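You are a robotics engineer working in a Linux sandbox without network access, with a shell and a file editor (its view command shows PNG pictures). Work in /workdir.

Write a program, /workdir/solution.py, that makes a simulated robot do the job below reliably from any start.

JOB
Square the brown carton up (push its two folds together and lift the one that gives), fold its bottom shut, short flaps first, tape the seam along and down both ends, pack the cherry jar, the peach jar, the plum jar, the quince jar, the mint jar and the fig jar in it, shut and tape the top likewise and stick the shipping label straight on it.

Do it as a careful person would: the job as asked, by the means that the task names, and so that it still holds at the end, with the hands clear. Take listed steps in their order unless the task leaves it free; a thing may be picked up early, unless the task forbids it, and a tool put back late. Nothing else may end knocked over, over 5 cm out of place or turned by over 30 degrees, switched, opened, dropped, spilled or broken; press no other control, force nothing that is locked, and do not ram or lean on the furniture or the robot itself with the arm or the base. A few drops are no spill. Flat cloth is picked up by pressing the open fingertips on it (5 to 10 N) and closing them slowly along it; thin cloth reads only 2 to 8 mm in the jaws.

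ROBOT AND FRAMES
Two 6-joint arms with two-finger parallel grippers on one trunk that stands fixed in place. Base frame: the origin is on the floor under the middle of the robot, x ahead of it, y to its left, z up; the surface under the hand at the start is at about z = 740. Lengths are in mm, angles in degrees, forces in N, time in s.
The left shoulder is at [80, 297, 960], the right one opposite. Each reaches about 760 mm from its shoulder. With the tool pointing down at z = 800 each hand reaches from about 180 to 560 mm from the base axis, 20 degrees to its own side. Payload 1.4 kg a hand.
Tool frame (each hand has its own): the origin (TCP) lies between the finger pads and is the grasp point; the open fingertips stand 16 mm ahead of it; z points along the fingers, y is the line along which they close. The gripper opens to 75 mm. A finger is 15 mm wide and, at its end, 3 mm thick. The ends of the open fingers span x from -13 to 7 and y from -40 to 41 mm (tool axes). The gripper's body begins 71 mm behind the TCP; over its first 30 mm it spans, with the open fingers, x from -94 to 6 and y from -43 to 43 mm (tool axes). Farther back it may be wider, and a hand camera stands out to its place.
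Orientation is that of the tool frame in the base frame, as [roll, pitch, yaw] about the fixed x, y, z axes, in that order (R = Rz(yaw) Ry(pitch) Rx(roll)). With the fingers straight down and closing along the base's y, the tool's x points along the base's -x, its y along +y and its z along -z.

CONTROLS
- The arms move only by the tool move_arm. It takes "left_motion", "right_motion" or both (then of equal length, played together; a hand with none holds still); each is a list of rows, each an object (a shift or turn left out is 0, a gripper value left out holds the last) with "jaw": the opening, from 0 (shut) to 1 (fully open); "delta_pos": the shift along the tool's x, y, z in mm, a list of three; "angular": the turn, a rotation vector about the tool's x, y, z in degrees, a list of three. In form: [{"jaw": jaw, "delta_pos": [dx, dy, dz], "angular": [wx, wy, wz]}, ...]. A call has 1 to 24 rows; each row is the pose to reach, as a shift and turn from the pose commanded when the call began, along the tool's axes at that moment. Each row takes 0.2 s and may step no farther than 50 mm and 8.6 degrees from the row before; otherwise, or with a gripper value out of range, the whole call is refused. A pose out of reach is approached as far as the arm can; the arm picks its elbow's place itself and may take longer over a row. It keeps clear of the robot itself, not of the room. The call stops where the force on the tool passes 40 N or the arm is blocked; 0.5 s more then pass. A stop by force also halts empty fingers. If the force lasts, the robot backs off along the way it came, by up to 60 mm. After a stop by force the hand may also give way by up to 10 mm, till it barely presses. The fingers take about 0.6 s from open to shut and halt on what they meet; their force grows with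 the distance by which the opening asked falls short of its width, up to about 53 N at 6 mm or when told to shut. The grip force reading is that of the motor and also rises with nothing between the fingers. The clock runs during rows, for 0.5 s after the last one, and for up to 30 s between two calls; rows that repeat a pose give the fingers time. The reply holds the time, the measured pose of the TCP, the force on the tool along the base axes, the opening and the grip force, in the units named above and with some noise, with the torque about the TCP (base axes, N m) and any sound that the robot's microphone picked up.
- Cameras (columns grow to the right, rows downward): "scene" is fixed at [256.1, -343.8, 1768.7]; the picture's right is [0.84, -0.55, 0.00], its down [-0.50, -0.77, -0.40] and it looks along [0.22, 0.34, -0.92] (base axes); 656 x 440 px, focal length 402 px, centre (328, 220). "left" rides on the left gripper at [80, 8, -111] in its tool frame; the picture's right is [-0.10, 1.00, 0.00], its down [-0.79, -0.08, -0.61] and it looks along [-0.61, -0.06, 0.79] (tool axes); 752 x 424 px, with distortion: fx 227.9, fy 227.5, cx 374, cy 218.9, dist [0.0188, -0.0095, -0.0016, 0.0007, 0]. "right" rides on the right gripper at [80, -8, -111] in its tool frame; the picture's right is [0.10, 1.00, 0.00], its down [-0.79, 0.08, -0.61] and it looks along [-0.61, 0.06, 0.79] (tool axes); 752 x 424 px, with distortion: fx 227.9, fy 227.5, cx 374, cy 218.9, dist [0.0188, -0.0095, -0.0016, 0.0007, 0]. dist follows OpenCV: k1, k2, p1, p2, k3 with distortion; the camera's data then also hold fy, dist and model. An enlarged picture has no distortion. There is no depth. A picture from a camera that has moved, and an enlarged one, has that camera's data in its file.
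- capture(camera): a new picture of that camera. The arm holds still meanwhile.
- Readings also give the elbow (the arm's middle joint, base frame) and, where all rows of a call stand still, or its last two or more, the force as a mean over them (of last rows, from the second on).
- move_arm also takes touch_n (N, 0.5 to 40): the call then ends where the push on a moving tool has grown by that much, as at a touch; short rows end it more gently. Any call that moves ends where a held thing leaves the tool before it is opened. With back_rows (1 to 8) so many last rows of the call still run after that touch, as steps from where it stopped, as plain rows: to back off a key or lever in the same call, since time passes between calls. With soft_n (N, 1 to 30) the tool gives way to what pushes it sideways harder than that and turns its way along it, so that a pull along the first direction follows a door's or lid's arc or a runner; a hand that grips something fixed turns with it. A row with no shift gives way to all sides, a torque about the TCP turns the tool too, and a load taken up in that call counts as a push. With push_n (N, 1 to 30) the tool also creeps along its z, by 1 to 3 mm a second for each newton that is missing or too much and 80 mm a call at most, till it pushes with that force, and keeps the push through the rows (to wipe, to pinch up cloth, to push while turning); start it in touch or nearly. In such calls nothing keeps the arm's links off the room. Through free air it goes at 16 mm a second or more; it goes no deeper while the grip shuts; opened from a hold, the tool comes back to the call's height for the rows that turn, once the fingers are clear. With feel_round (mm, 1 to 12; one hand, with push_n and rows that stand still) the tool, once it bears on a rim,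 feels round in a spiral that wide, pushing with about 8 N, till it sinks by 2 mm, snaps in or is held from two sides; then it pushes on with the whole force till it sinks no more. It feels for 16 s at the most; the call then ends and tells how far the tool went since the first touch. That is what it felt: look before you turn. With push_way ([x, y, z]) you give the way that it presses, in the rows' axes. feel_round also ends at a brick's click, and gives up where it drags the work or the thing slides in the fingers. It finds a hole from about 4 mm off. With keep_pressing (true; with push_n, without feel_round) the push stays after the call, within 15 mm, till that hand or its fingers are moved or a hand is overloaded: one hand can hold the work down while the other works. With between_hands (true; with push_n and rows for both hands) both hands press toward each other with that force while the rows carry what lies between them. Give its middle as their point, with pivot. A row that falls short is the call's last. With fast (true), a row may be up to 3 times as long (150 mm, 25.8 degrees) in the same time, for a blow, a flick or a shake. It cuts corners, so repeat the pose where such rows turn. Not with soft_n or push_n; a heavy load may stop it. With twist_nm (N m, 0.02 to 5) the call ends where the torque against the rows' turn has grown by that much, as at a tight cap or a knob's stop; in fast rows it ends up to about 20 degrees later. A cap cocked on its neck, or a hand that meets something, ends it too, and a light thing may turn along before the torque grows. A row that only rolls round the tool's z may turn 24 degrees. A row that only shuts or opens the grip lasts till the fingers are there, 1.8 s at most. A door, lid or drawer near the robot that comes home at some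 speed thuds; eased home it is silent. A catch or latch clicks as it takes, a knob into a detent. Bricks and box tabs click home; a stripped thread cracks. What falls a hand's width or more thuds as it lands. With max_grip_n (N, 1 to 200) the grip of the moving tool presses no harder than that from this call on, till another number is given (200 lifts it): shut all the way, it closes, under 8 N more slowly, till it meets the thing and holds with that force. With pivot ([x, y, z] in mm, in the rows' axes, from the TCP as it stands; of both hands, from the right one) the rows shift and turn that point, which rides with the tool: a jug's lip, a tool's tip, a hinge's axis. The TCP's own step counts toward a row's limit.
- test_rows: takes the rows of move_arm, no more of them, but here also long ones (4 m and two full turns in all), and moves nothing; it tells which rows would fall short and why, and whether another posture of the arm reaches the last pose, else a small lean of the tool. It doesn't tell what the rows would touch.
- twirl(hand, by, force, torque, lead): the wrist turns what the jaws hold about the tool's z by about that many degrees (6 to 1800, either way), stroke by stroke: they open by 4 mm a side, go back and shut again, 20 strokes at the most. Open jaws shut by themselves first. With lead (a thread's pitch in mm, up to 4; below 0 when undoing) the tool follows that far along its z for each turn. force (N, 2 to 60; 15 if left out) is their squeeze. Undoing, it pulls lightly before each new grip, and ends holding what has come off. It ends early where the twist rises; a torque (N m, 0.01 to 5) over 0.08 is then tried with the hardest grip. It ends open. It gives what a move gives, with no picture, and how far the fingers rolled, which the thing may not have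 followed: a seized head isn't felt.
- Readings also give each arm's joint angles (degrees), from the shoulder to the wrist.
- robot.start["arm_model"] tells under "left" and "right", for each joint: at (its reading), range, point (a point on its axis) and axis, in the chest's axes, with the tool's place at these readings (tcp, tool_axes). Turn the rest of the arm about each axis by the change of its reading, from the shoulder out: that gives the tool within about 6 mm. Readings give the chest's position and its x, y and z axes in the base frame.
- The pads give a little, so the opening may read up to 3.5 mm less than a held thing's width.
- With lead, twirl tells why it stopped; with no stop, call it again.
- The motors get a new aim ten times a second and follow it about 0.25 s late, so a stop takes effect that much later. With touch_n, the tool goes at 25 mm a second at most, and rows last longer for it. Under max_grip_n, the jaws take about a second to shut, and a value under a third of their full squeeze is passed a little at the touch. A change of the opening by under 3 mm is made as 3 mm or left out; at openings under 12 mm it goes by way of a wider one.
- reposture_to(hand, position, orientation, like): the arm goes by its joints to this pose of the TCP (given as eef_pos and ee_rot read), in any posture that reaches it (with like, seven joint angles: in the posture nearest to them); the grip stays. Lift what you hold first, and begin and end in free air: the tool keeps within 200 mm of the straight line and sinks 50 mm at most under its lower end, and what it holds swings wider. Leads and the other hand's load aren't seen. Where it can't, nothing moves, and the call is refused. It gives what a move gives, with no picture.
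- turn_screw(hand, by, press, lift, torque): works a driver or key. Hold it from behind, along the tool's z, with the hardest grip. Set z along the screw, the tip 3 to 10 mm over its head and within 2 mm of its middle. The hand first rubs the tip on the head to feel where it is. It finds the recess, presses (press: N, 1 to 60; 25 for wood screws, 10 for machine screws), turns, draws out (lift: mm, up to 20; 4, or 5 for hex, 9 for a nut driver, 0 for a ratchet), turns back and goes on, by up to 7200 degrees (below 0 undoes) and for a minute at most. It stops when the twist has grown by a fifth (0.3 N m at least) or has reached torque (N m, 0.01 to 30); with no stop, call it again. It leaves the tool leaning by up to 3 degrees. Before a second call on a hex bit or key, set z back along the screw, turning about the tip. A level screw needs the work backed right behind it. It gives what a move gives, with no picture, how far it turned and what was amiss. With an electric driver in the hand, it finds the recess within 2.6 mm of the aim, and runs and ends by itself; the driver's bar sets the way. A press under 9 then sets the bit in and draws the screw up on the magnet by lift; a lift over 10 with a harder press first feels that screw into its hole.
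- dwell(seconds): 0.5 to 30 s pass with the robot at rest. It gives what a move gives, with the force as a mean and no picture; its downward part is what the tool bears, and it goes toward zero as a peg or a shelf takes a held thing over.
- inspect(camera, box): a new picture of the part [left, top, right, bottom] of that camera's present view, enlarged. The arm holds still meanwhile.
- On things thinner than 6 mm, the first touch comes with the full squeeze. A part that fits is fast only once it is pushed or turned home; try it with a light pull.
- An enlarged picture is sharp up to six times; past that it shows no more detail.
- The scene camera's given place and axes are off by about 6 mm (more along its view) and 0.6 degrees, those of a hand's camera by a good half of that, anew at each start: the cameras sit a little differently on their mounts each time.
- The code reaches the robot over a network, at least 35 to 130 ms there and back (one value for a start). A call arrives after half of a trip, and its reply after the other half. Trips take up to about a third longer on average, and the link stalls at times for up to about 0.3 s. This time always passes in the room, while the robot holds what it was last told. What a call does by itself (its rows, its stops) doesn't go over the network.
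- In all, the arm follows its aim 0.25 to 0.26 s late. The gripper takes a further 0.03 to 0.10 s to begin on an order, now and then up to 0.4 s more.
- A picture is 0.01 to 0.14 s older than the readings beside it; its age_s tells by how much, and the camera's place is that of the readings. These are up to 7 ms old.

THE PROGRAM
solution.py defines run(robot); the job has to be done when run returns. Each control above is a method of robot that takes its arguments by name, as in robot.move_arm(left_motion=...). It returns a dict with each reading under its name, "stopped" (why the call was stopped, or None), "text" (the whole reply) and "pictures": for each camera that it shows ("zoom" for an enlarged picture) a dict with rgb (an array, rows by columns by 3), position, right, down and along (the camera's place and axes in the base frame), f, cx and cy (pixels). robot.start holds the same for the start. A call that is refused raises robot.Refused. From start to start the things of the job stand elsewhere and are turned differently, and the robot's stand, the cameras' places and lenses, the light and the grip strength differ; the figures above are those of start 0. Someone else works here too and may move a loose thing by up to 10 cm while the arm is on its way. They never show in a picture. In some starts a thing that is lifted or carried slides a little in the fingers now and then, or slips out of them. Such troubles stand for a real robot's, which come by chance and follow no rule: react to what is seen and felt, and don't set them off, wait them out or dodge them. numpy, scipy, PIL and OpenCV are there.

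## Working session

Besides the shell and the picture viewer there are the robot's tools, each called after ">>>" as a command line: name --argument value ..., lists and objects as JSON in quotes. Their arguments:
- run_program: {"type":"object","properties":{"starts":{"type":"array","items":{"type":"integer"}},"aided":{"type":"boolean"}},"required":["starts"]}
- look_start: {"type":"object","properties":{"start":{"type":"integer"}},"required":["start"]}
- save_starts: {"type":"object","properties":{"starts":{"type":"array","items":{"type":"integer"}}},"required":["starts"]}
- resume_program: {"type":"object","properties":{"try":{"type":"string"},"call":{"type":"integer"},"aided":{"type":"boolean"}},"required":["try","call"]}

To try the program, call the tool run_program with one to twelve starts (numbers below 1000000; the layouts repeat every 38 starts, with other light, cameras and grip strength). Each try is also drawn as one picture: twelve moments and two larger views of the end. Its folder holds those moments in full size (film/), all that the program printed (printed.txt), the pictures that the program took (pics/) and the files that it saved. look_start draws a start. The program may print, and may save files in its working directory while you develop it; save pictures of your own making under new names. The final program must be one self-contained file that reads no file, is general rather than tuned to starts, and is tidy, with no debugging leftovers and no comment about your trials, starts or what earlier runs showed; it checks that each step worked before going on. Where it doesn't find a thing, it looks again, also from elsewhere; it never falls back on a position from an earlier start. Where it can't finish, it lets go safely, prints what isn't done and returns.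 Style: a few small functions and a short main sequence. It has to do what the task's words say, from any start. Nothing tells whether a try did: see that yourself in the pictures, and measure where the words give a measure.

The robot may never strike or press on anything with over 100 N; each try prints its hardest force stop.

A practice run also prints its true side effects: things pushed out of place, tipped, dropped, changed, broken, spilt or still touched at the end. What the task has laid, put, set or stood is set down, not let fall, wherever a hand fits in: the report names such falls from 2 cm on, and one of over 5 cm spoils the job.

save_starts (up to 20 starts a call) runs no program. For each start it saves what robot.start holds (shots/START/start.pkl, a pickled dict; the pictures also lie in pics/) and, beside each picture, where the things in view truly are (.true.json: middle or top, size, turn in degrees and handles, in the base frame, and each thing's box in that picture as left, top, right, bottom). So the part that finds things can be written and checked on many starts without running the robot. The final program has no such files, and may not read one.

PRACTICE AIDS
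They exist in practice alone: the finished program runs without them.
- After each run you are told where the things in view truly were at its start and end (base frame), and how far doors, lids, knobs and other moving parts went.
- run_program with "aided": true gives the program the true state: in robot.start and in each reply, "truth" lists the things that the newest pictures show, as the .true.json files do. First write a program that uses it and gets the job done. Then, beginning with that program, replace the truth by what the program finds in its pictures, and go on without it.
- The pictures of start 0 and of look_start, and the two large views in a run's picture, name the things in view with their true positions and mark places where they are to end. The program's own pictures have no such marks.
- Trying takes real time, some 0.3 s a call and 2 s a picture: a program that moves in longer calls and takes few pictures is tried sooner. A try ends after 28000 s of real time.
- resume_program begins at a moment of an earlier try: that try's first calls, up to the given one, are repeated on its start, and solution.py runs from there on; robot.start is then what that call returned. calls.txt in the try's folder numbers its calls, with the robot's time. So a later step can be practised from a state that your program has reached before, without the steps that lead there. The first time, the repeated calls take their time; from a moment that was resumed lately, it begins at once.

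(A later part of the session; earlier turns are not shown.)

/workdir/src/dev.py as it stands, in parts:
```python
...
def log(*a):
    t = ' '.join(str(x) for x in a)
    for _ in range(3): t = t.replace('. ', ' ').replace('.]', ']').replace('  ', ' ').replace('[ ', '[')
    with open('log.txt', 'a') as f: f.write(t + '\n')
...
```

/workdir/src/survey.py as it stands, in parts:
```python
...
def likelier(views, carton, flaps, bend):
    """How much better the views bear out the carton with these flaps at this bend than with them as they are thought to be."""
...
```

>>> run_program --starts '[0,3,5,14,20,26,31,35]' --aided true

```text
start 0: the program ran to its end; ended at 941 s after 491 calls; force stops 0; side effects: none; picture: runs/085_start0/film.png
truly, at the start (base frame, mm): cherry jar middle [309.0, 326.0, 770.0], turned 97.0 degrees; brown carton inside top [446.0, 82.0, 818.0], turned -100.0 degrees; peach jar middle [533.0, 352.0, 770.0], turned -122.0 degrees; plum jar middle [638.0, 96.0, 770.0], turned 178.0 degrees; quince jar middle [450.0, 271.0, 770.0], turned -102.0 degrees; mint jar middle [346.0, 230.0, 770.0], turned -161.0 degrees; fig jar middle [637.0, 280.0, 770.0], turned -55.0 degrees; shipping label middle [539.0, -456.0, 815.0], turned -91.0 degrees; brown carton back bottom flap middle [376.0, -58.0, 751.0], turned to 0.0 degrees (shut 90.0, open 0.0); brown carton front bottom flap middle [402.0, 90.0, 742.0], turned to 0.0 degrees (shut 90.0, open 0.0); brown carton back wall middle [458.0, -72.0, 751.0], turned to 178.0 degrees (shut 90.0, open 0.0); brown carton left bottom flap middle [412.0, 124.0, 748.0], turned to 0.0 degrees (shut 90.0, open 0.0); brown carton left wall middle [491.0, 110.0, 748.0], turned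 to 2.0 degrees (shut 90.0, open 0.0); brown carton back top flap middle [541.0, -87.0, 751.0], turned to 0.0 degrees (shut 90.0, open 0.0); brown carton front top flap middle [567.0, 60.0, 742.0], turned to 0.0 degrees (shut 90.0, open 0.0); brown carton left top flap middle [570.0, 96.0, 748.0], turned to 0.0 degrees (shut 90.0, open 0.0)
truly, at the end (base frame, mm): brown carton middle [434.0, 169.0, 787.0], turned -23.0 degrees; cherry jar middle [479.0, 108.0, 778.0], turned -26.0 degrees; brown carton inside top [404.0, 99.0, 748.0], turned -23.0 degrees; peach jar middle [456.0, 43.0, 778.0], turned 3.0 degrees; plum jar middle [327.0, 87.0, 778.0], turned -22.0 degrees; quince jar middle [351.0, 160.0, 778.0], turned -86.0 degrees; mint jar middle [416.0, 136.0, 774.0], turned 21.0 degrees; fig jar middle [388.0, 533.0, 770.0], turned -47.0 degrees; shipping label middle [539.0, -456.0, 815.0], turned -91.0 degrees; brown carton front top flap middle [434.0, 168.0, 871.0], turned to 1.4 degrees (shut 90.0, open 0.0); brown carton left top flap middle [302.0, 143.0, 867.0], turned to 0.1 degrees (shut 90.0, open 0.0); brown carton back top flap middle [374.0, 28.0, 871.0], turned to -0.2 degrees (shut 90.0, open 0.0); brown carton left wall middle [302.0, 143.0, 787.0], turned to 89.6 degrees (shut 90.0, open 0.0); brown carton front bottom flap middle [419.0, 134.0, 742.0], turned to 90.1 degrees (shut 90.0, open 0.0); brown carton left bottom flap middle [337.0, 128.0, 746.0], turned to 89.8 degrees (shut 90.0, open 0.0); brown carton back wall middle [374.0, 28.0, 787.0], turned to 90.4 degrees (shut 90.0, open 0.0)
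truly, parts that move: brown carton back bottom flap turns from 90 (shut) to 0 (open) degrees: 0 at the start, -41.8 to 90.7 on the way, 90 at the end; brown carton front bottom flap turns from 90 (shut) to 0 (open) degrees: 0 at the start, -0.3 to 90.7 on the way, 90.1 at the end; brown carton back wall turns from 90 (shut) to 0 (open) degrees: 178 at the start, 45 to 178 on the way, 90.4 at the end; brown carton left bottom flap turns from 90 (shut) to 0 (open) degrees: 0 at the start, 0 to 141.9 on the way, 89.8 at the end; brown carton left wall turns from 90 (shut) to 0 (open) degrees: 2 at the start, 2 to 135 on the way, 89.6 at the end; brown carton back top flap turns from 90 (shut) to 0 (open) degrees: 0 at the start, -3.4 to 1.8 on the way, -0.2 at the end; brown carton front top flap turns from 90 (shut) to 0 (open) degrees: 0 at the start, -0.7 to 3.4 on the way, 1.4 at the end; brown carton left top flap turns from 90 (shut) to 0 (open) degrees: 0 at the start, -0.9 to 2.7 on the way, 0.1 at the end

start 3: the program ran to its end; ended at 734 s after 344 calls; force stops 0; side effects: none; picture: runs/085_start3/film.png
truly, at the start (base frame, mm): cherry jar middle [352.0, 228.0, 770.0], turned -20.0 degrees; brown carton inside top [461.0, 93.0, 818.0], turned -91.0 degrees; peach jar middle [437.0, 300.0, 770.0], turned 79.0 degrees; plum jar middle [456.0, 453.0, 770.0], turned 93.0 degrees; quince jar middle [668.0, 302.0, 770.0], turned 87.0 degrees; mint jar middle [417.0, 375.0, 770.0], turned -76.0 degrees; fig jar middle [521.0, 274.0, 770.0], turned -95.0 degrees; shipping label middle [479.0, -476.0, 815.0], turned -70.0 degrees; brown carton back bottom flap middle [414.0, -56.0, 751.0], turned to 0.0 degrees (shut 90.0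, open 0.0); brown carton right bottom flap middle [417.0, -91.0, 744.0], turned to -0.0 degrees (shut 90.0, open 0.0); brown carton front bottom flap middle [417.0, 94.0, 742.0], turned to 0.0 degrees (shut 90.0, open 0.0); brown carton left bottom flap middle [421.0, 129.0, 748.0], turned to 0.0 degrees (shut 90.0, open 0.0); brown carton back wall middle [498.0, -58.0, 751.0], turned to 178.0 degrees (shut 90.0, open 0.0); brown carton left wall middle [501.0, 127.0, 748.0], turned to 2.0 degrees (shut 90.0, open 0.0); brown carton back top flap middle [581.0, -59.0, 751.0], turned to 0.0 degrees (shut 90.0, open 0.0); brown carton front top flap middle [584.0, 91.0, 742.0], turned to 0.0 degrees (shut 90.0, open 0.0)
truly, at the end (base frame, mm): brown carton middle [595.0, 29.0, 787.0], turned 2.0 degrees; cherry jar middle [332.0, 572.0, 770.0], turned -20.0 degrees; peach jar middle [289.0, 493.0, 770.0], turned 91.0 degrees; plum jar middle [456.0, 453.0, 770.0], turned 93.0 degrees; quince jar middle [408.0, 543.0, 770.0], turned 162.0 degrees; mint jar middle [417.0, 375.0, 770.0], turned -76.0 degrees; fig jar middle [363.0, 484.0, 770.0], turned -30.0 degrees; shipping label middle [479.0, -476.0, 815.0], turned -70.0 degrees; brown carton left top flap middle [486.0, -52.0, 867.0], turned to 0.9 degrees (shut 90.0, open 0.0); brown carton back top flap middle [600.0, -125.0, 871.0], turned to -0.5 degrees (shut 90.0, open 0.0); brown carton left wall middle [485.0, -52.0, 787.0], turned to 89.8 degrees (shut 90.0, open 0.0); brown carton front top flap middle [595.0, 28.0, 871.0], turned to 1.1 degrees (shut 90.0, open 0.0); label feeder middle [503.0, -467.0, 777.0], turned -70.0 degrees; brown carton back wall middle [600.0, -125.0, 787.0], turned to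 90.2 degrees (shut 90.0, open 0.0)
truly, parts that move: brown carton back bottom flap turns from 90 (shut) to 0 (open) degrees: 0 at the start, -40.6 to 90.8 on the way, 90.1 at the end; brown carton right bottom flap turns from 90 (shut) to 0 (open) degrees: -0 at the start, -0.1 to 141.2 on the way, 90 at the end; brown carton front bottom flap turns from 90 (shut) to 0 (open) degrees: 0 at the start, 0 to 90.8 on the way, 90.3 at the end; brown carton left bottom flap turns from 90 (shut) to 0 (open) degrees: 0 at the start, 0 to 140.8 on the way, 90 at the end; brown carton back wall turns from 90 (shut) to 0 (open) degrees: 178 at the start, 45 to 178 on the way, 90.2 at the end; brown carton left wall turns from 90 (shut) to 0 (open) degrees: 2 at the start, 2 to 135 on the way, 89.8 at the end; brown carton back top flap turns from 90 (shut) to 0 (open) degrees: 0 at the start, -7.6 to 1 on the way, -0.5 at the end; brown carton front top flap turns from 90 (shut) to 0 (open) degrees: 0 at the start, 0 to 1.6 on the way, 1.1 at the end

start 5: the program ran to its end; ended at 755 s after 371 calls; force stops 0; side effects: post carton right is still touched; picture: runs/085_start5/film.png
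truly, at the start (base frame, mm): cherry jar middle [455.0, 337.0, 770.0], turned -77.0 degrees; brown carton inside top [468.0, 74.0, 818.0], turned -86.0 degrees; peach jar middle [536.0, 232.0, 770.0], turned 5.0 degrees; plum jar middle [700.0, 216.0, 770.0], turned 164.0 degrees; quince jar middle [715.0, 356.0, 770.0], turned -4.0 degrees; mint jar middle [576.0, 333.0, 770.0], turned -154.0 degrees; fig jar middle [670.0, 112.0, 770.0], turned -67.0 degrees; shipping label middle [524.0, -460.0, 815.0], turned -82.0 degrees; brown carton back bottom flap middle [435.0, -79.0, 751.0], turned to 0.0 degrees (shut 90.0, open 0.0); brown carton front bottom flap middle [424.0, 71.0, 742.0], turned to 0.0 degrees (shut 90.0, open 0.0); brown carton left bottom flap middle [425.0, 106.0, 748.0], turned to 0.0 degrees (shut 90.0, open 0.0); brown carton back wall middle [519.0, -72.0, 751.0], turned to 178.0 degrees (shut 90.0, open 0.0); brown carton left wall middle [505.0, 112.0, 748.0], turned to 2.0 degrees (shut 90.0, open 0.0); brown carton back top flap middle [602.0, -66.0, 751.0], turned to 0.0 degrees (shut 90.0, open 0.0); red tape gun middle [525.0, -291.0, 769.0], turned 8.0 degrees; brown carton front top flap middle [591.0, 83.0, 742.0], turned to 0.0 degrees (shut 90.0, open 0.0)
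truly, at the end (base frame, mm): brown carton middle [276.0, 166.0, 861.0], turned 180.0 degrees; cherry jar middle [455.0, 337.0, 770.0], turned -77.0 degrees; brown carton inside top [270.0, 89.0, 900.0], turned 180.0 degrees; peach jar middle [385.0, 441.0, 770.0], turned 100.0 degrees; plum jar middle [343.0, 524.0, 770.0], turned -108.0 degrees; quince jar middle [358.0, 584.0, 770.0], turned -13.0 degrees; mint jar middle [457.0, 466.0, 770.0], turned 45.0 degrees; fig jar middle [413.0, 540.0, 770.0], turned -92.0 degrees; shipping label middle [524.0, -460.0, 815.0], turned -82.0 degrees; brown carton front bottom flap middle [269.0, 128.0, 906.0], turned to 89.9 degrees (shut 90.0, open 0.0); brown carton left bottom flap middle [343.0, 89.0, 911.0], turned to 89.7 degrees (shut 90.0, open 0.0); brown carton right bottom flap middle [196.0, 90.0, 893.0], turned to 89.7 degrees (shut 90.0, open 0.0); brown carton back bottom flap middle [268.0, 50.0, 906.0], turned to 89.4 degrees (shut 90.0, open 0.0); brown carton left wall middle [386.0, 88.0, 875.0], turned to 89.7 degrees (shut 90.0, open 0.0); brown carton right wall middle [164.0, 90.0, 846.0], turned to 89.7 degrees (shut 90.0, open 0.0); brown carton front top flap middle [286.0, 165.0, 777.0], turned to 1.3 degrees (shut 90.0, open 0.0)
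truly, parts that move: brown carton back bottom flap turns from 90 (shut) to 0 (open) degrees: 0 at the start, -41.1 to 90.5 on the way, 89.4 at the end; brown carton front bottom flap turns from 90 (shut) to 0 (open) degrees: 0 at the start, -0.4 to 90.5 on the way, 89.9 at the end; brown carton left bottom flap turns from 90 (shut) to 0 (open) degrees: 0 at the start, 0 to 139.2 on the way, 89.7 at the end; brown carton back wall turns from 90 (shut) to 0 (open) degrees: 178 at the start, 45 to 178 on the way, 90.3 at the end; brown carton left wall turns from 90 (shut) to 0 (open) degrees: 2 at the start, 2 to 135 on the way, 89.7 at the end; brown carton back top flap turns from 90 (shut) to 0 (open) degrees: 0 at the start, -5.6 to 1.3 on the way, -0.6 at the end; brown carton front top flap turns from 90 (shut) to 0 (open) degrees: 0 at the start, -1.1 to 4.2 on the way, 1.3 at the end; brown carton right bottom flap turns from 90 (shut) to 0 (open) degrees: -0 at the start, -0 to 139 on the way, 89.7 at the end

start 14: the program ran to its end; ended at 1469 s after 726 calls; force stops 0; side effects: none; picture: runs/085_start14/film.png
truly, at the start (base frame, mm): brown carton middle [332.0, 53.0, 742.0], turned -79.0 degrees; cherry jar middle [409.0, 270.0, 770.0], turned 40.0 degrees; brown carton inside top [293.0, 46.0, 818.0], turned -79.0 degrees; peach jar middle [606.0, 425.0, 770.0], turned -115.0 degrees; plum jar middle [633.0, -5.0, 770.0], turned 128.0 degrees; quince jar middle [518.0, 222.0, 770.0], turned -172.0 degrees; mint jar middle [617.0, 77.0, 770.0], turned 6.0 degrees; fig jar middle [440.0, 419.0, 770.0], turned -155.0 degrees; shipping label middle [544.0, -447.0, 815.0], turned -103.0 degrees; red tape gun middle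 [484.0, -282.0, 769.0], turned 9.0 degrees; label feeder middle [570.0, -453.0, 777.0], turned -103.0 degrees; brown carton right bottom flap middle [288.0, -144.0, 744.0], turned to -0.0 degrees (shut 90.0, open 0.0); brown carton right wall middle [366.0, -129.0, 744.0], turned to 2.0 degrees (shut 90.0, open 0.0); brown carton back bottom flap middle [277.0, -110.0, 751.0], turned to 0.0 degrees (shut 90.0, open 0.0); brown carton back wall middle [360.0, -94.0, 751.0], turned to 178.0 degrees (shut 90.0, open 0.0); brown carton right top flap middle [445.0, -114.0, 744.0], turned to -0.0 degrees (shut 90.0, open 0.0)
truly, at the end (base frame, mm): brown carton middle [450.0, 156.0, 787.0], turned -41.0 degrees; shipping label middle [544.0, -447.0, 815.0], turned -103.0 degrees; brown carton back wall middle [350.0, 39.0, 787.0], turned to 90.4 degrees (shut 90.0, open 0.0); brown carton front top flap middle [425.0, 127.0, 833.0], turned to 90.3 degrees (shut 90.0, open 0.0); brown carton back top flap middle [375.0, 68.0, 833.0], turned to 90.1 degrees (shut 90.0, open 0.0); brown carton left top flap middle [345.0, 146.0, 829.0], turned to 89.9 degrees (shut 90.0, open 0.0); brown carton right top flap middle [456.0, 49.0, 829.0], turned to 89.9 degrees (shut 90.0, open 0.0); brown carton left wall middle [316.0, 171.0, 787.0], turned to 89.6 degrees (shut 90.0, open 0.0); brown carton right wall middle [485.0, 24.0, 787.0], turned to 89.6 degrees (shut 90.0, open 0.0); leaflet middle [820.0, -12.0, 873.0], turned -89.0 degrees
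truly, parts that move: brown carton right bottom flap turns from 90 (shut) to 0 (open) degrees: -0 at the start, -0 to 137.7 on the way, 89.7 at the end; brown carton right wall turns from 90 (shut) to 0 (open) degrees: 2 at the start, 2 to 91.5 on the way, 89.6 at the end; brown carton back bottom flap turns from 90 (shut) to 0 (open) degrees: 0 at the start, -41.7 to 90.5 on the way, 90 at the end; brown carton back wall turns from 90 (shut) to 0 (open) degrees: 178 at the start, 45 to 178 on the way, 90.4 at the end; brown carton right top flap turns from 90 (shut) to 0 (open) degrees: -0 at the start, -0 to 106.6 on the way, 89.9 at the end; brown carton left wall turns from 90 (shut) to 0 (open) degrees: 2 at the start, 2 to 135 on the way, 89.6 at the end; brown carton left bottom flap turns from 90 (shut) to 0 (open) degrees: 0 at the start, 0 to 137.8 on the way, 89.7 at the end; brown carton left top flap turns from 90 (shut) to 0 (open) degrees: 0 at the start, -1.2 to 105 on the way, 89.9 at the end

start 20: the program ran to its end; ended at 867 s after 422 calls; force stops 0; side effects: post carton front top is still touched; picture: runs/085_start20/film.png
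truly, at the start (base frame, mm): brown carton middle [332.0, 91.0, 742.0], turned -91.0 degrees; cherry jar middle [275.0, 354.0, 770.0], turned -71.0 degrees; brown carton inside top [292.0, 92.0, 818.0], turned -91.0 degrees; peach jar middle [254.0, 262.0, 770.0], turned 62.0 degrees; plum jar middle [521.0, 45.0, 770.0], turned -31.0 degrees; quince jar middle [483.0, 268.0, 770.0], turned -106.0 degrees; mint jar middle [578.0, 239.0, 770.0], turned -171.0 degrees; fig jar middle [507.0, 446.0, 770.0], turned 176.0 degrees; shipping label middle [386.0, -473.0, 815.0], turned -109.0 degrees; brown carton back bottom flap middle [244.0, -57.0, 751.0], turned to 0.0 degrees (shut 90.0, open 0.0); brown carton back wall middle [328.0, -59.0, 751.0], turned to 178.0 degrees (shut 90.0, open 0.0); brown carton front bottom flap middle [248.0, 93.0, 742.0], turned to 0.0 degrees (shut 90.0, open 0.0); brown carton left bottom flap middle [253.0, 128.0, 748.0], turned to 0.0 degrees (shut 90.0, open 0.0); brown carton left wall middle [332.0, 126.0, 748.0], turned to 2.0 degrees (shut 90.0, open 0.0); brown carton back top flap middle [412.0, -61.0, 751.0], turned to 0.0 degrees (shut 90.0, open 0.0); brown carton front top flap middle [415.0, 89.0, 742.0], turned to 0.0 degrees (shut 90.0, open 0.0)
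truly, at the end (base frame, mm): brown carton middle [300.0, 76.0, 901.0], turned -176.0 degrees; cherry jar middle [242.0, 385.0, 770.0], turned -62.0 degrees; brown carton inside top [329.0, 1.0, 933.0], turned -176.0 degrees; peach jar middle [291.0, 547.0, 770.0], turned 133.0 degrees; plum jar middle [411.0, 548.0, 770.0], turned 108.0 degrees; quince jar middle [364.0, 492.0, 770.0], turned -36.0 degrees; mint jar middle [344.0, 588.0, 770.0], turned -168.0 degrees; fig jar middle [456.0, 472.0, 770.0], turned -116.0 degrees; shipping label middle [386.0, -473.0, 815.0], turned -109.0 degrees; brown carton back wall middle [310.0, -77.0, 901.0], turned to 90.3 degrees (shut 90.0, open 0.0); brown carton front bottom flap middle [330.0, 40.0, 938.0], turned to 89.9 degrees (shut 90.0, open 0.0); brown carton back bottom flap middle [336.0, -37.0, 938.0], turned to 89.3 degrees (shut 90.0, open 0.0); brown carton right bottom flap middle [272.0, -3.0, 980.0], turned to 89.7 degrees (shut 90.0, open 0.0); brown carton right wall middle [217.0, -7.0, 970.0], turned to 89.7 degrees (shut 90.0, open 0.0); brown carton back top flap middle [259.0, -81.0, 835.0], turned to -0.4 degrees (shut 90.0, open 0.0); brown carton front top flap middle [249.0, 72.0, 835.0], turned to 1.3 degrees (shut 90.0, open 0.0)
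truly, parts that move: brown carton back bottom flap turns from 90 (shut) to 0 (open) degrees: 0 at the start, -40.2 to 90.5 on the way, 89.3 at the end; brown carton back wall turns from 90 (shut) to 0 (open) degrees: 178 at the start, 45 to 178 on the way, 90.3 at the end; brown carton front bottom flap turns from 90 (shut) to 0 (open) degrees: 0 at the start, -0.3 to 90.5 on the way, 89.9 at the end; brown carton left bottom flap turns from 90 (shut) to 0 (open) degrees: 0 at the start, 0 to 139.7 on the way, 89.7 at the end; brown carton left wall turns from 90 (shut) to 0 (open) degrees: 2 at the start, 2 to 135 on the way, 89.7 at the end; brown carton back top flap turns from 90 (shut) to 0 (open) degrees: 0 at the start, -9.6 to 1.5 on the way, -0.4 at the end; brown carton front top flap turns from 90 (shut) to 0 (open) degrees: 0 at the start, 0 to 8.1 on the way, 1.3 at the end; brown carton left top flap turns from 90 (shut) to 0 (open) degrees: 0 at the start, -1.1 to 1.5 on the way, 1.4 at the end

start 26: the program ran to its end; ended at 483 s after 251 calls; force stops 1, the hardest at 40 N; side effects: post carton back bottom is still touched; picture: runs/085_start26/film.png
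truly, at the start (base frame, mm): brown carton middle [404.0, 137.0, 742.0], turned -6.0 degrees; cherry jar middle [219.0, 383.0, 770.0], turned -173.0 degrees; brown carton inside top [400.0, 97.0, 818.0], turned -6.0 degrees; peach jar middle [452.0, 282.0, 770.0], turned -17.0 degrees; plum jar middle [504.0, 387.0, 770.0], turned 65.0 degrees; quince jar middle [395.0, 496.0, 770.0], turned 178.0 degrees; mint jar middle [281.0, 467.0, 770.0], turned -178.0 degrees; fig jar middle [552.0, 299.0, 770.0], turned 111.0 degrees; shipping label middle [389.0, -399.0, 815.0], turned -102.0 degrees; brown carton left bottom flap middle [361.0, 61.0, 748.0], turned to 0.0 degrees (shut 90.0, open 0.0); brown carton left wall middle [369.0, 140.0, 748.0], turned to 2.0 degrees (shut 90.0, open 0.0); brown carton front bottom flap middle [396.0, 53.0, 742.0], turned to 0.0 degrees (shut 90.0, open 0.0); brown carton left top flap middle [377.0, 220.0, 748.0], turned to 0.0 degrees (shut 90.0, open 0.0); brown carton front top flap middle [413.0, 220.0, 742.0], turned to 0.0 degrees (shut 90.0, open 0.0); brown carton back bottom flap middle [545.0, 39.0, 751.0], turned to 0.0 degrees (shut 90.0, open 0.0); brown carton back wall middle [553.0, 122.0, 751.0], turned to 178.0 degrees (shut 90.0, open 0.0)
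truly, at the end (base frame, mm): brown carton middle [294.0, -86.0, 871.0], turned -113.0 degrees; cherry jar middle [219.0, 383.0, 770.0], turned -173.0 degrees; brown carton inside top [297.0, -106.0, 955.0], turned -113.0 degrees; peach jar middle [311.0, 534.0, 770.0], turned 28.0 degrees; plum jar middle [461.0, 433.0, 770.0], turned -2.0 degrees; quince jar middle [395.0, 496.0, 770.0], turned 178.0 degrees; mint jar middle [281.0, 467.0, 770.0], turned -178.0 degrees; fig jar middle [383.0, 578.0, 770.0], turned -162.0 degrees; shipping label middle [389.0, -399.0, 815.0], turned -102.0 degrees; brown carton back bottom flap middle [301.0, -168.0, 1047.0], turned to -43.1 degrees (shut 90.0, open 0.0); brown carton right bottom flap middle [214.0, -213.0, 951.0], turned to 0.5 degrees (shut 90.0, open 0.0); brown carton back wall middle [348.0, -175.0, 985.0], turned to 104.6 degrees (shut 90.0, open 0.0); brown carton right wall middle [278.0, -232.0, 906.0], turned to 75.4 degrees (shut 90.0, open 0.0); brown carton back top flap middle [415.0, -194.0, 939.0], turned to -1.1 degrees (shut 90.0, open 0.0); brown carton right top flap middle [342.0, -249.0, 862.0], turned to 1.1 degrees (shut 90.0, open 0.0); brown carton front bottom flap middle [227.0, -68.0, 918.0], turned to 0.6 degrees (shut 90.0, open 0.0)
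truly, parts that move: brown carton left bottom flap turns from 90 (shut) to 0 (open) degrees: 0 at the start, -0.2 to 1.5 on the way, 0.6 at the end; brown carton left wall turns from 90 (shut) to 0 (open) degrees: 2 at the start, 2 to 135 on the way, 75.2 at the end; brown carton front bottom flap turns from 90 (shut) to 0 (open) degrees: 0 at the start, -1.2 to 2.4 on the way, 0.6 at the end; brown carton left top flap turns from 90 (shut) to 0 (open) degrees: 0 at the start, -1.3 to 0 on the way, -1.1 at the end; brown carton front top flap turns from 90 (shut) to 0 (open) degrees: 0 at the start, 0 to 1 on the way, 0.9 at the end; brown carton back bottom flap turns from 90 (shut) to 0 (open) degrees: 0 at the start, -96.6 to 0.6 on the way, -43.1 at the end; brown carton back wall turns from 90 (shut) to 0 (open) degrees: 178 at the start, 45 to 178 on the way, 104.6 at the end; brown carton right bottom flap turns from 90 (shut) to 0 (open) degrees: -0 at the start, -0.1 to 1.2 on the way, 0.5 at the end

start 31: the program ran to its end; ended at 432 s after 237 calls; force stops 2, the hardest at 40 N; side effects: post carton back bottom is still touched; post carton is still touched; picture: runs/085_start31/film.png
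truly, at the start (base frame, mm): brown carton middle [507.0, 46.0, 742.0], turned -80.0 degrees; cherry jar middle [387.0, 243.0, 770.0], turned -21.0 degrees; brown carton inside top [468.0, 39.0, 818.0], turned -80.0 degrees; peach jar middle [287.0, 246.0, 770.0], turned 68.0 degrees; plum jar middle [432.0, 375.0, 770.0], turned 108.0 degrees; quince jar middle [567.0, 218.0, 770.0], turned 20.0 degrees; mint jar middle [651.0, 327.0, 770.0], turned -160.0 degrees; fig jar middle [539.0, 438.0, 770.0], turned 44.0 degrees; shipping label middle [530.0, -473.0, 815.0], turned -108.0 degrees; brown carton front bottom flap middle [424.0, 31.0, 742.0], turned to 0.0 degrees (shut 90.0, open 0.0); brown carton back bottom flap middle [450.0, -116.0, 751.0], turned to 0.0 degrees (shut 90.0, open 0.0); brown carton left bottom flap middle [422.0, 67.0, 748.0], turned to 0.0 degrees (shut 90.0, open 0.0); brown carton left wall middle [501.0, 80.0, 748.0], turned to 2.0 degrees (shut 90.0, open 0.0); brown carton back wall middle [532.0, -102.0, 751.0], turned to 178.0 degrees (shut 90.0, open 0.0); red tape gun middle [465.0, -307.0, 769.0], turned -3.0 degrees; brown carton left top flap middle [580.0, 94.0, 748.0], turned to 0.0 degrees (shut 90.0, open 0.0)
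truly, at the end (base frame, mm): brown carton middle [470.0, 62.0, 801.0], turned -82.0 degrees; brown carton inside top [454.0, 78.0, 885.0], turned -82.0 degrees; peach jar middle [343.0, 466.0, 770.0], turned 65.0 degrees; plum jar middle [432.0, 375.0, 770.0], turned 108.0 degrees; shipping label middle [530.0, -473.0, 815.0], turned -108.0 degrees; brown carton back bottom flap middle [424.0, -80.0, 888.0], turned to -27.2 degrees (shut 90.0, open 0.0); brown carton right bottom flap middle [421.0, -121.0, 871.0], turned to 0.7 degrees (shut 90.0, open 0.0); brown carton left bottom flap middle [392.0, 93.0, 828.0], turned to 0.2 degrees (shut 90.0, open 0.0); brown carton left wall middle [468.0, 98.0, 803.0], turned to 4.5 degrees (shut 90.0, open 0.0); brown carton back wall middle [494.0, -79.0, 847.0], turned to 175.5 degrees (shut 90.0, open 0.0); brown carton right wall middle [496.0, -116.0, 845.0], turned to 4.5 degrees (shut 90.0, open 0.0); brown carton front bottom flap middle [390.0, 56.0, 827.0], turned to 0.1 degrees (shut 90.0, open 0.0); brown carton left top flap middle [543.0, 104.0, 778.0], turned to -0.9 degrees (shut 90.0, open 0.0); brown carton front top flap middle [549.0, 68.0, 776.0], turned to 1.3 degrees (shut 90.0, open 0.0); brown carton back top flap middle [574.0, -74.0, 821.0], turned to -0.3 degrees (shut 90.0, open 0.0); brown carton right top flap middle [572.0, -110.0, 821.0], turned to 0.6 degrees (shut 90.0, open 0.0)
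truly, parts that move: brown carton front bottom flap turns from 90 (shut) to 0 (open) degrees: 0 at the start, -0.3 to 0.3 on the way, 0.1 at the end; brown carton back bottom flap turns from 90 (shut) to 0 (open) degrees: 0 at the start, -89.2 to 0 on the way, -27.2 at the end; brown carton left bottom flap turns from 90 (shut) to 0 (open) degrees: 0 at the start, -0.6 to 0.2 on the way, 0.2 at the end; brown carton left wall turns from 90 (shut) to 0 (open) degrees: 2 at the start, 2 to 8.3 on the way, 4.5 at the end; brown carton back wall turns from 90 (shut) to 0 (open) degrees: 178 at the start, 171.7 to 178 on the way, 175.5 at the end; brown carton left top flap turns from 90 (shut) to 0 (open) degrees: 0 at the start, -1.3 to 0 on the way, -0.9 at the end; brown carton right bottom flap turns from 90 (shut) to 0 (open) degrees: -0 at the start, -0 to 1.1 on the way, 0.7 at the end; brown carton front top flap turns from 90 (shut) to 0 (open) degrees: 0 at the start, 0 to 1.3 on the way, 1.3 at the end

start 35: the program ran to its end; ended at 768 s after 364 calls; force stops 0; side effects: post carton right is still touched; picture: runs/085_start35/film.png
truly, at the start (base frame, mm): brown carton middle [426.0, 64.0, 742.0], turned -71.0 degrees; cherry jar middle [578.0, 305.0, 770.0], turned -104.0 degrees; brown carton inside top [389.0, 51.0, 818.0], turned -71.0 degrees; peach jar middle [342.0, 344.0, 770.0], turned 15.0 degrees; plum jar middle [462.0, 274.0, 770.0], turned -93.0 degrees; quince jar middle [594.0, 395.0, 770.0], turned 3.0 degrees; mint jar middle [627.0, 211.0, 770.0], turned -112.0 degrees; fig jar middle [382.0, 244.0, 770.0], turned -151.0 degrees; shipping label middle [552.0, -469.0, 815.0], turned -84.0 degrees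; brown carton front bottom flap middle [347.0, 36.0, 742.0], turned to 0.0 degrees (shut 90.0, open 0.0); brown carton left bottom flap middle [339.0, 71.0, 748.0], turned to 0.0 degrees (shut 90.0, open 0.0); brown carton back bottom flap middle [396.0, -106.0, 751.0], turned to 0.0 degrees (shut 90.0, open 0.0); brown carton left wall middle [415.0, 97.0, 748.0], turned to 2.0 degrees (shut 90.0, open 0.0); brown carton back wall middle [475.0, -78.0, 751.0], turned to 178.0 degrees (shut 90.0, open 0.0); brown carton left top flap middle [490.0, 123.0, 748.0], turned to 0.0 degrees (shut 90.0, open 0.0); brown carton front top flap middle [506.0, 91.0, 742.0], turned to 0.0 degrees (shut 90.0, open 0.0)
truly, at the end (base frame, mm): brown carton middle [280.0, 111.0, 862.0], turned 178.0 degrees; cherry jar middle [335.0, 503.0, 770.0], turned -52.0 degrees; brown carton inside top [271.0, 34.0, 900.0], turned 178.0 degrees; peach jar middle [342.0, 344.0, 770.0], turned 15.0 degrees; plum jar middle [355.0, 425.0, 770.0], turned -124.0 degrees; quince jar middle [441.0, 474.0, 770.0], turned -43.0 degrees; mint jar middle [394.0, 549.0, 770.0], turned -143.0 degrees; fig jar middle [461.0, 408.0, 770.0], turned -62.0 degrees; shipping label middle [552.0, -469.0, 815.0], turned -84.0 degrees; brown carton front bottom flap middle [271.0, 73.0, 906.0], turned to 89.9 degrees (shut 90.0, open 0.0); brown carton left bottom flap middle [343.0, 31.0, 914.0], turned to 89.7 degrees (shut 90.0, open 0.0); brown carton back bottom flap middle [268.0, -4.0, 906.0], turned to 89.3 degrees (shut 90.0, open 0.0); brown carton back wall middle [274.0, -42.0, 861.0], turned to 90.0 degrees (shut 90.0, open 0.0); brown carton right bottom flap middle [198.0, 37.0, 890.0], turned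 to 89.7 degrees (shut 90.0, open 0.0); brown carton left wall middle [388.0, 30.0, 879.0], turned to 90.0 degrees (shut 90.0, open 0.0); brown carton right wall middle [167.0, 39.0, 843.0], turned to 90.0 degrees (shut 90.0, open 0.0)
truly, parts that move: brown carton front bottom flap turns from 90 (shut) to 0 (open) degrees: 0 at the start, -0.8 to 90.5 on the way, 89.9 at the end; brown carton left bottom flap turns from 90 (shut) to 0 (open) degrees: 0 at the start, 0 to 137 on the way, 89.7 at the end; brown carton back bottom flap turns from 90 (shut) to 0 (open) degrees: 0 at the start, -41.1 to 90.5 on the way, 89.3 at the end; brown carton left wall turns from 90 (shut) to 0 (open) degrees: 2 at the start, 2 to 135 on the way, 90 at the end; brown carton back wall turns from 90 (shut) to 0 (open) degrees: 178 at the start, 45 to 178 on the way, 90 at the end; brown carton left top flap turns from 90 (shut) to 0 (open) degrees: 0 at the start, -1.2 to 1.4 on the way, 1.4 at the end; brown carton front top flap turns from 90 (shut) to 0 (open) degrees: 0 at the start, -2.4 to 5.2 on the way, 1.4 at the end; brown carton right bottom flap turns from 90 (shut) to 0 (open) degrees: -0 at the start, -0.2 to 139.8 on the way, 89.7 at the end
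```

```bash
cd /workdir/src; cat > l2.sh <<'E'
#!/bin/bash
# brief: only troubles, shifts with low ease, tape and gun lines
for d in /workdir/runs/$1*; do echo "#### $(basename $d)"; grep -vE "^ put|^ at .*ease (1[0-9]|[7-9])|likelier.* -[0-9]+$|^ c \[|\] s[0-9]+ est|heard: snap|${2:-^$}" $d/log.txt | sed -E 's/^== ([0-9]+) [a-z_]+ call ([0-9]+).*/=\1@\2/; s/ out of reach, approached as far as the arm can//; s/(bbf|fbf|lbf|rbf|rtf|ftf|btf|ltf):(-?0|90|1|-1)( |$)//g' | awk '/^=/{printf "%s ",$0; next} /^TROUBLE/{n++} n>2 && !/^TROUBLE|^FAILED/{if(!k)next} {print}' | cut -c1-${3:-200}; done
E
chmod +x l2.sh; ./l2.sh 085
```

```text
#### 085_start0
=0@0 =1@47 =2@98  gun in hand [-19.6 0.2 0.2 8.8] 0.12 rest pitch -0.3 [-131 -27 31]
=3@110  shift ['left', 'right'] to [510 0] 7 ease 18
=4@177  shift ['left'] to [390 60] -82 ease 19
=5@218  shift ['left'] to [450 -20] -38 ease 17
=6@256  gun in hand [-3.3 -1.3 -0.1 -0.7] 0.88 rest pitch -0.0 [-133 -30 28]
 tape [124 -1 32]P6r1 [-94 -2 59]P4r4 [-125 4 -2]P7r1
 gun in hand [8.4 -0.3 0.6 -0.7] 0.8 rest pitch -0.8 [-130 -28 29]
=7@314  shift ['left', 'right'] to [405 -20] -7 ease 20
 shift ['left', 'right'] to [405 -20] -7 ease 12
=8@345  shift ['left'] to [405 100] -22 ease 20
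 at [405 97 -23] ease 20
 at [403 96 -23] ease 20
 at [405 98 -23] ease 20
 at [405 97 -24] ease 20
 at [404 96 -23] ease 20
 at [405 98 -23] ease 20
 [449] STOP stopped in row 6 (left hand): the held thing left the tool; the commanded pose is now []
TROUBLE 1 stopped in row 6 (left hand): the held thing left check:322 < travel:929 < pack_jar:1728 < pack_jars:1742
 [451] | l [436 422 871] off [-0 -0 -0] P[-0 0 -1] w0.0 | r [277 -233 1066] off [-0 -0 -0] P[0 0 -0] w0.0
 [452] tr1 est [405 98 -23 90 0 0 0 0] [91 3 2 -0 1] true [404 99 787] az -23 up 1.00 lw:90 
 truth {'cherry': [479.0, 108.0, 778.0], 'peach': [456.0, 43.0, 778.0], 'plum': [327.0, 87.0, 778.0], 'quince': [351.0, 160.0, 778.0], 'mint': [416.0, 136.0, 774.0], 'fig': [385.0, 505.0, 770.0], 'lab
 [468] STOP stopped in row 4 (left hand): the held thing left the tool; the commanded pose is now []
TROUBLE 2 stopped in row 4 (left hand): the held thing left check:322 < travel:929 < pack_jar:1728 < pack_jars:1742
 [470] | l [393 479 894] off [-0 -0 -0] P[0 -0 -1] w0.0 | r [282 -231 1069] off [-0 -0 -0] P[-0 -0 1] w0.0
 [471] tr2 est [398 96 -23 90 0 0 0 0] [92 4 1 -2 4] true [404 99 787] az -23 up 1.00 bw:90 lw:90
 truth {'cherry': [479.0, 108.0, 778.0], 'peach': [456.0, 43.0, 778.0], 'plum': [327.0, 87.0, 778.0], 'quince': [351.0, 160.0, 778.0], 'mint': [416.0, 136.0, 774.0], 'fig': [391.0, 508.0, 770.0], 'lab
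 [487] STOP stopped in row 5 (left hand): the held thing left the tool; the commanded pose is now []
TROUBLE 3 stopped in row 5 (left hand): the held thing left check:322 < travel:929 < pack_jar:1728 < pack_jars:1742
FAILED Trouble('pack_jars') attempt:1837
#### 085_start14
=0@0 =1@47 =2@97  gun in hand [8 0 0 28] 0.0 rest pitch -0.3 [-133 -30 28]
=3@109  shift ['left', 'right'] to [480 40] 15 ease 18
=4@177  shift ['left'] to [420 0] -90 ease 19
 at [404 -5 -90] ease 20
=5@218  shift ['left'] to [450 -20] -38 ease 17
=6@256  gun in hand [-1.7 -2.6 -0.3 -0.6] 0.88 rest pitch -0.5 [-132 -22 31]
 tape [122 1 33]P6r1 [-94 -2 60]P8r4 [-128 8 -4]P7r1
 gun in hand [1.3 0.2 0 -0.9] 0.88 rest pitch -0.7 [-131 -29 28]
=7@314  shift ['left', 'right'] to [405 -20] -7 ease 20
 shift ['left', 'right'] to [390 -20] -7 ease 12
 shift ['left', 'right'] to [390 -20] -7 ease 12
 shift ['left', 'right'] to [390 -20] -7 ease 12
TROUBLE 1 the carton does not turn over turn_over:1381
 [379] | l [277 230 1067] off [-2 1 -1] P[-0 1 0] w0.0 | r [277 -228 1068] off [-2 1 -1] P[0 -1 -1] w0.0
 [380] tr1 est [355 -17 -8 90 100 90 91 89] [90 0 0 0 0] true [361 -19 853] az -9 up 0.00 bw:90 rw:90
 shift ['left', 'right'] to [390 -20] -7 ease 12
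=8@404  shift ['left'] to [405 100] -22 ease 20
 at [404 95 -24] ease 20
 at [405 94 -24] ease 20
 at [405 94 -24] ease 20
 at [403 94 -24] ease 20
 at [406 96 -24] ease 20
=9@521  shift ['left'] to [375 -60] -75 ease 15
=10@588  shift ['left'] to [420 -60] -53 ease 7
=11@632  gun in hand [-3.2 -2.7 0.5 -1.8] 0.84 rest pitch 0.3 [-132 -24 29]
 [668] heard: rip, snap, rip
 tape [124 -1 32]P6r2 [-85 -3 59]P8r4 [-127 6 -5]P6r2
 [675] heard: thud
 gun in hand [1.5 0.3 -0.1 -0.3] 0.84 rest pitch -0.7 [-130 -29 29]
TROUBLE 2 the carton was not found see_carton:1066 < check_flaps:1561 < tape_seam:1702
 [693] | l [277 226 1068] off [-3 -3 -0] P[-1 0 0] w0.0 | r [282 -230 1069] off [2 -2 1] P[1 2 -1] w0.0
 [694] tr2 est [422 -57 -53 90 90 90 90 90] [90 90 90 90 90] true [400 98 787] az -41 up 1.00 bw:90 lw:90 
TROUBLE 3 the carton was not found see_carton:1066 < recover:1825
TROUBLE 4 a pose was out of reach check:322 < travel:929 < hug:1290 < bring:1341 < tape_seam:1691
FAILED Trouble('tape_seam') attempt:1837
#### 085_start20
=0@0 =1@47 TROUBLE 1 the jar is not in the fingers take:1103 < clear_jars:1177
 [82] | l [252 271 782] off [3 6 -1] P[0 -0 0] w0.0 | r [282 -224 1073] off [3 5 5] P[0 0 -0] w0.0
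 [83] tr1 est [326 15 -2 178 0 0 0 0] [0] bw:178 lw:2
 truth {'cherry': [275.0, 354.0, 770.0], 'peach': [332.0, 268.0, 770.0], 'quince': [483.0, 268.0, 770.0], 'mint': [344.0, 588.0, 770.0], 'fig': [456.0, 472.0, 770.0], 'label': [386.0, -473.0, 815.0], 
 [111] STOP stopped in row 5 (left hand): the held thing left the tool; the commanded pose is now []
TROUBLE 2 stopped in row 5 (left hand): the held thing left check:322 < travel:929 < put:1127 < store_jar:1164 < clear_jars:1178
 [113] | l [474 284 841] off [-0 -0 -0] P[-0 0 -2] w0.0 | r [282 -230 1069] off [-0 -0 -0] P[-0 -0 0] w0.0
 [114] tr2 est [326 17 -1 178 0 0 0 0] [178 0 0 0 0] lw:2 
 truth {'cherry': [275.0, 354.0, 770.0], 'peach': [291.0, 547.0, 770.0], 'plum': [411.0, 548.0, 770.0], 'quince': [486.0, 269.0, 770.0], 'mint': [344.0, 588.0, 770.0], 'fig': [456.0, 472.0, 770.0], 'l
=2@134  gun in hand [-20 0 0 26] 0.0 rest pitch 0.6 [-122 -33 27]
=3@146  shift ['left', 'right'] to [360 100] 38 ease 2
 [154] STOP ["left hand: row 14 (row 14: the arm would meet the robot's body; short by 5.0 mm and 3.0 degrees)"]
 [157] STOP ["left hand: row 2 (row 2: the arm would meet the robot's body; short by 7.0 mm and 4.0 degrees)"]
 shift ['left', 'right'] to [360 200] 60 ease 6
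 [171] STOP ["right hand: row 2 (row 2: the arm would meet the robot's body; short by 3.0 mm and 1.0 degrees)"]
 at [361 193 54] ease 6
=4@233  shift ['left'] to [390 0] -90 ease 21
 at [373 -5 -90] ease 22
=5@274  shift ['left'] to [420 -40] -45 ease 8
 shift ['left'] to [420 -40] -45 ease 8
 at [409 -49 -44] ease 6
=6@313  at [410 -49 -48] ease 6
 gun in hand [-3.4 -2.4 0.7 -3.7] 0.92 rest pitch 1.3 [-131 -26 31]
 tape [125 1 34]P6r1 [-85 -3 60]P7r4 [-125 5 -2]P6r1
 gun in hand [1 -0.2 0.6 0.1] 0.92 rest pitch -0.1 [-127 -32 26]
=7@369  shift ['left', 'right'] to [345 0] 0 ease 15
TROUBLE 3 the carton was not found see_carton:1066 < tip_over:1373 < turn_over:1379
TROUBLE 4 the carton was not found see_carton:1066 < recover:1825
TROUBLE 5 the carton was not found see_carton:1066 < recover:1825
FAILED Trouble('turn_over') attempt:1837
#### 085_start26
=0@0 =1@47 =2@77  gun in hand [-18 0 0 30] 0.0 rest pitch 1.9 [-136 -17 30]
=3@89  shift ['left', 'right'] to [435 160] 38 ease 18
 [140] STOP stopped in row 14 (right hand): the force on the tool passed its limit at 40 N (the r []
TROUBLE 1 stopped in row 14 (right hand): the force on the t check:322 < open_tube:1461 < square_up:1488
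 [142] | l [391 248 746] off [-0 -0 -0] P[-0 -1 -1] w0.0 | r [410 31 915] off [-0 -0 -0] P[0 0 -1] w2.6
 [143] tr1 est [480 60 8 178 0 0 0 0] [178 0 0 0 0] bbf:-20 bw:160 lw:20 
TROUBLE 2 the flap is not in the fingers hook_flap:1442 < square_up:1488
 [180] | l [489 95 798] off [1 -3 -0] P[-1 3 4] w0.0 | r [417 -8 774] off [-2 1 -1] P[3 2 -3] w0.0
 [181] tr2 est [472 82 13 178 0 0 0 0] [178 0 0 0 0] bbf:-51 bw:176 lw:4 
TROUBLE 3 the carton was not found see_carton:1066 < square_up:1489
FAILED Trouble('square_up') attempt:1837
#### 085_start3
=0@0 =1@47 =2@87  gun in hand [-2.7 0 0.6 17.9] 0.32 rest pitch 7.5 [-128 -28 33]
=3@99 =4@154  shift ['left'] to [390 60] -82 ease 19
=5@195  shift ['left'] to [450 -20] -38 ease 17
=6@233  gun in hand [-1.9 -0.2 -0.3 -1.4] 1.0 rest pitch -0.6 [-130 -24 29]
 tape [121 -0 34]P6r1 [-93 0 61]P6r4 [-129 8 -4]P7r1
 gun in hand [0.9 -2.3 -0.1 0.1] 1.0 rest pitch -0.9 [-130 -27 27]
=7@291  shift ['left', 'right'] to [405 -20] -7 ease 20
TROUBLE 1 the carton was not found see_carton:1066 < tip_over:1373 < turn_over:1379
 [312] | l [279 228 1069] off [-0 -1 0] P[-0 -0 2] w0.0 | r [277 -228 1068] off [-2 0 -1] P[-0 1 -1] w0.0
 [313] tr1 est [355 -13 -7 90 90 90 90 90] [90 90 90 90 90] true [597 -48 787] az 2 up 1.00 bw:90 lw:90
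TROUBLE 2 the carton was not found see_carton:1066 < recover:1825
 [327] | l [279 228 1069] off [-0 -1 1] P[0 -1 1] w0.0 | r [276 -229 1066] off [-3 -0 -2] P[-1 0 1] w0.0
 [328] tr2 est [355 -13 -7 90 90 90 90 90] [90 90 90 90 90] true [597 -48 787] az 2 up 1.00 bw:90 lw:90
TROUBLE 3 the carton was not found see_carton:1066 < recover:1825
FAILED Trouble('turn_over') attempt:1837
#### 085_start31
=0@0 =1@47 =2@98  gun in hand [-15.5 0.1 0.9 27.4] 0.08 rest pitch 0.3 [-134 -17 28]
=3@110  [147] STOP stopped in row 14 (right hand): the force on the tool passed its limit at 40 N (the r []
TROUBLE 1 stopped in row 14 (right hand): the force on the t check:322 < open_tube:1461 < square_up:1488
 [149] | l [420 149 749] off [-0 -0 -0] P[-0 -0 -0] w0.0 | r [431 -71 902] off [-0 -0 -0] P[-1 0 1] w2.7
 [150] tr1 est [510 -40 8 178 0 0 0 0] [0] bbf:-20 bw:177 lw:3 rw:3
 [154] heard: thud
TROUBLE 2 the flap is not in the fingers hook_flap:1442 < square_up:1488
 [187] | l [516 -18 798] off [-2 -4 -0] P[-1 2 3] w0.0 | r [428 -106 771] off [-3 1 -2] P[4 2 -3] w0.0
 [188] tr2 est [499 -27 3 178 0 0 0 0] [178 0 0 0 0] bbf:-48 bw:178 lw:2 
 [233] STOP stopped in row 14 (right hand): the force on the tool passed its limit at 40 N (the r []
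TROUBLE 3 stopped in row 14 (right hand): the force on the t check:322 < open_tube:1461 < square_up:1488
FAILED Trouble('square_up') attempt:1837
#### 085_start35
=0@0 =1@47 =2@97  gun in hand [-14 -0.1 0 10.7] 0.08 rest pitch -0.2 [-117 -22 25]
=3@109  shift ['left', 'right'] to [495 20] 15 ease 18
=4@174  shift ['left'] to [420 0] -90 ease 17
=5@216  shift ['left'] to [465 -20] -38 ease 13
=6@253  gun in hand [6 -1.7 0.6 -0.9] 0.72 rest pitch 1.3 [-133 -34 23]
 tape [124 0 35]P6r1 [-87 -5 59]P7r4 [-126 6 -1]P7r1
 gun in hand [1.5 -0.3 0.5 -0.1] 0.72 rest pitch -0.3 [-124 -22 26]
=7@311  shift ['left', 'right'] to [435 40] 0 ease 14
TROUBLE 1 the carton was not found see_carton:1066 < tip_over:1373 < turn_over:1379
 [332] | l [280 228 1069] off [1 -1 0] P[-0 -0 2] w0.0 | r [276 -232 1068] off [-4 -3 -0] P[1 2 -3] w0.0
 [333] tr1 est [385 40 0 90 90 90 90 90] [90 90 90 90 90] true [277 34 861] az -2 up -0.99 bw:90 lw:90 rw:90
TROUBLE 2 the carton was not found see_carton:1066 < recover:1825
 [347] | l [280 228 1070] off [1 -1 1] P[1 -1 -0] w0.0 | r [278 -233 1068] off [-2 -4 -0] P[0 2 -2] w0.0
 [348] tr2 est [385 40 0 90 90 90 90 90] [90 90 90 90 90] true [277 35 861] az -2 up -0.99 bw:90 lw:90 rw:90
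TROUBLE 3 the carton was not found see_carton:1066 < recover:1825
FAILED Trouble('turn_over') attempt:1837
#### 085_start5
=0@0 =1@47  [63] STOP stopped in row 5 (left hand): the held thing left the tool; the commanded pose is now []
TROUBLE 1 stopped in row 5 (left hand): the held thing left check:322 < travel:929 < put:1127 < store_jar:1164 < clear_jars:1178
 [65] | l [642 217 883] off [-0 -0 -0] P[-0 -0 -1] w0.0 | r [283 -227 1073] off [-0 -0 -0] P[0 0 -1] w0.0
 [66] tr1 est [506 1 4 178 0 0 0 0] [0] bw:178 lw:2
 truth {'cherry': [455.0, 337.0, 770.0], 'peach': [536.0, 232.0, 770.0], 'plum': [690.0, 220.0, 770.0], 'quince': [715.0, 356.0, 770.0], 'mint': [576.0, 333.0, 770.0], 'fig': [413.0, 540.0, 770.0], 'l
=2@118  gun in hand [11.1 0.1 0.6 16.7] 0.28 rest pitch 1.1 [-127 -29 29]
=3@130 =4@182  shift ['left'] to [420 0] -90 ease 19
=5@224  shift ['left'] to [450 0] -38 ease 14
=6@262  gun in hand [-0.9 -0.8 0.8 -3.5] 0.8 rest pitch 1.8 [-133 -23 31]
 tape [122 -0 33]P6r1 [-94 -4 58]P6r4 [-127 7 -0]P8r1
 gun in hand [9 0.1 0.8 -0.1] 0.72 rest pitch 1.1 [-129 -31 29]
=7@318  shift ['left', 'right'] to [420 100] 0 ease 16
TROUBLE 2 the carton was not found see_carton:1066 < tip_over:1373 < turn_over:1379
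 [339] | l [279 228 1067] off [0 -1 -1] P[-1 -0 1] w0.0 | r [281 -228 1071] off [1 1 3] P[3 3 -7] w0.0
 [340] tr2 est [370 100 0 90 90 90 90 90] [90 90 90 90 90] true [275 89 860] az -1 up -0.99 lw:90 rw:90
TROUBLE 3 the carton was not found see_carton:1066 < recover:1825
TROUBLE 4 the carton was not found see_carton:1066 < recover:1825
FAILED Trouble('turn_over') attempt:1837
```

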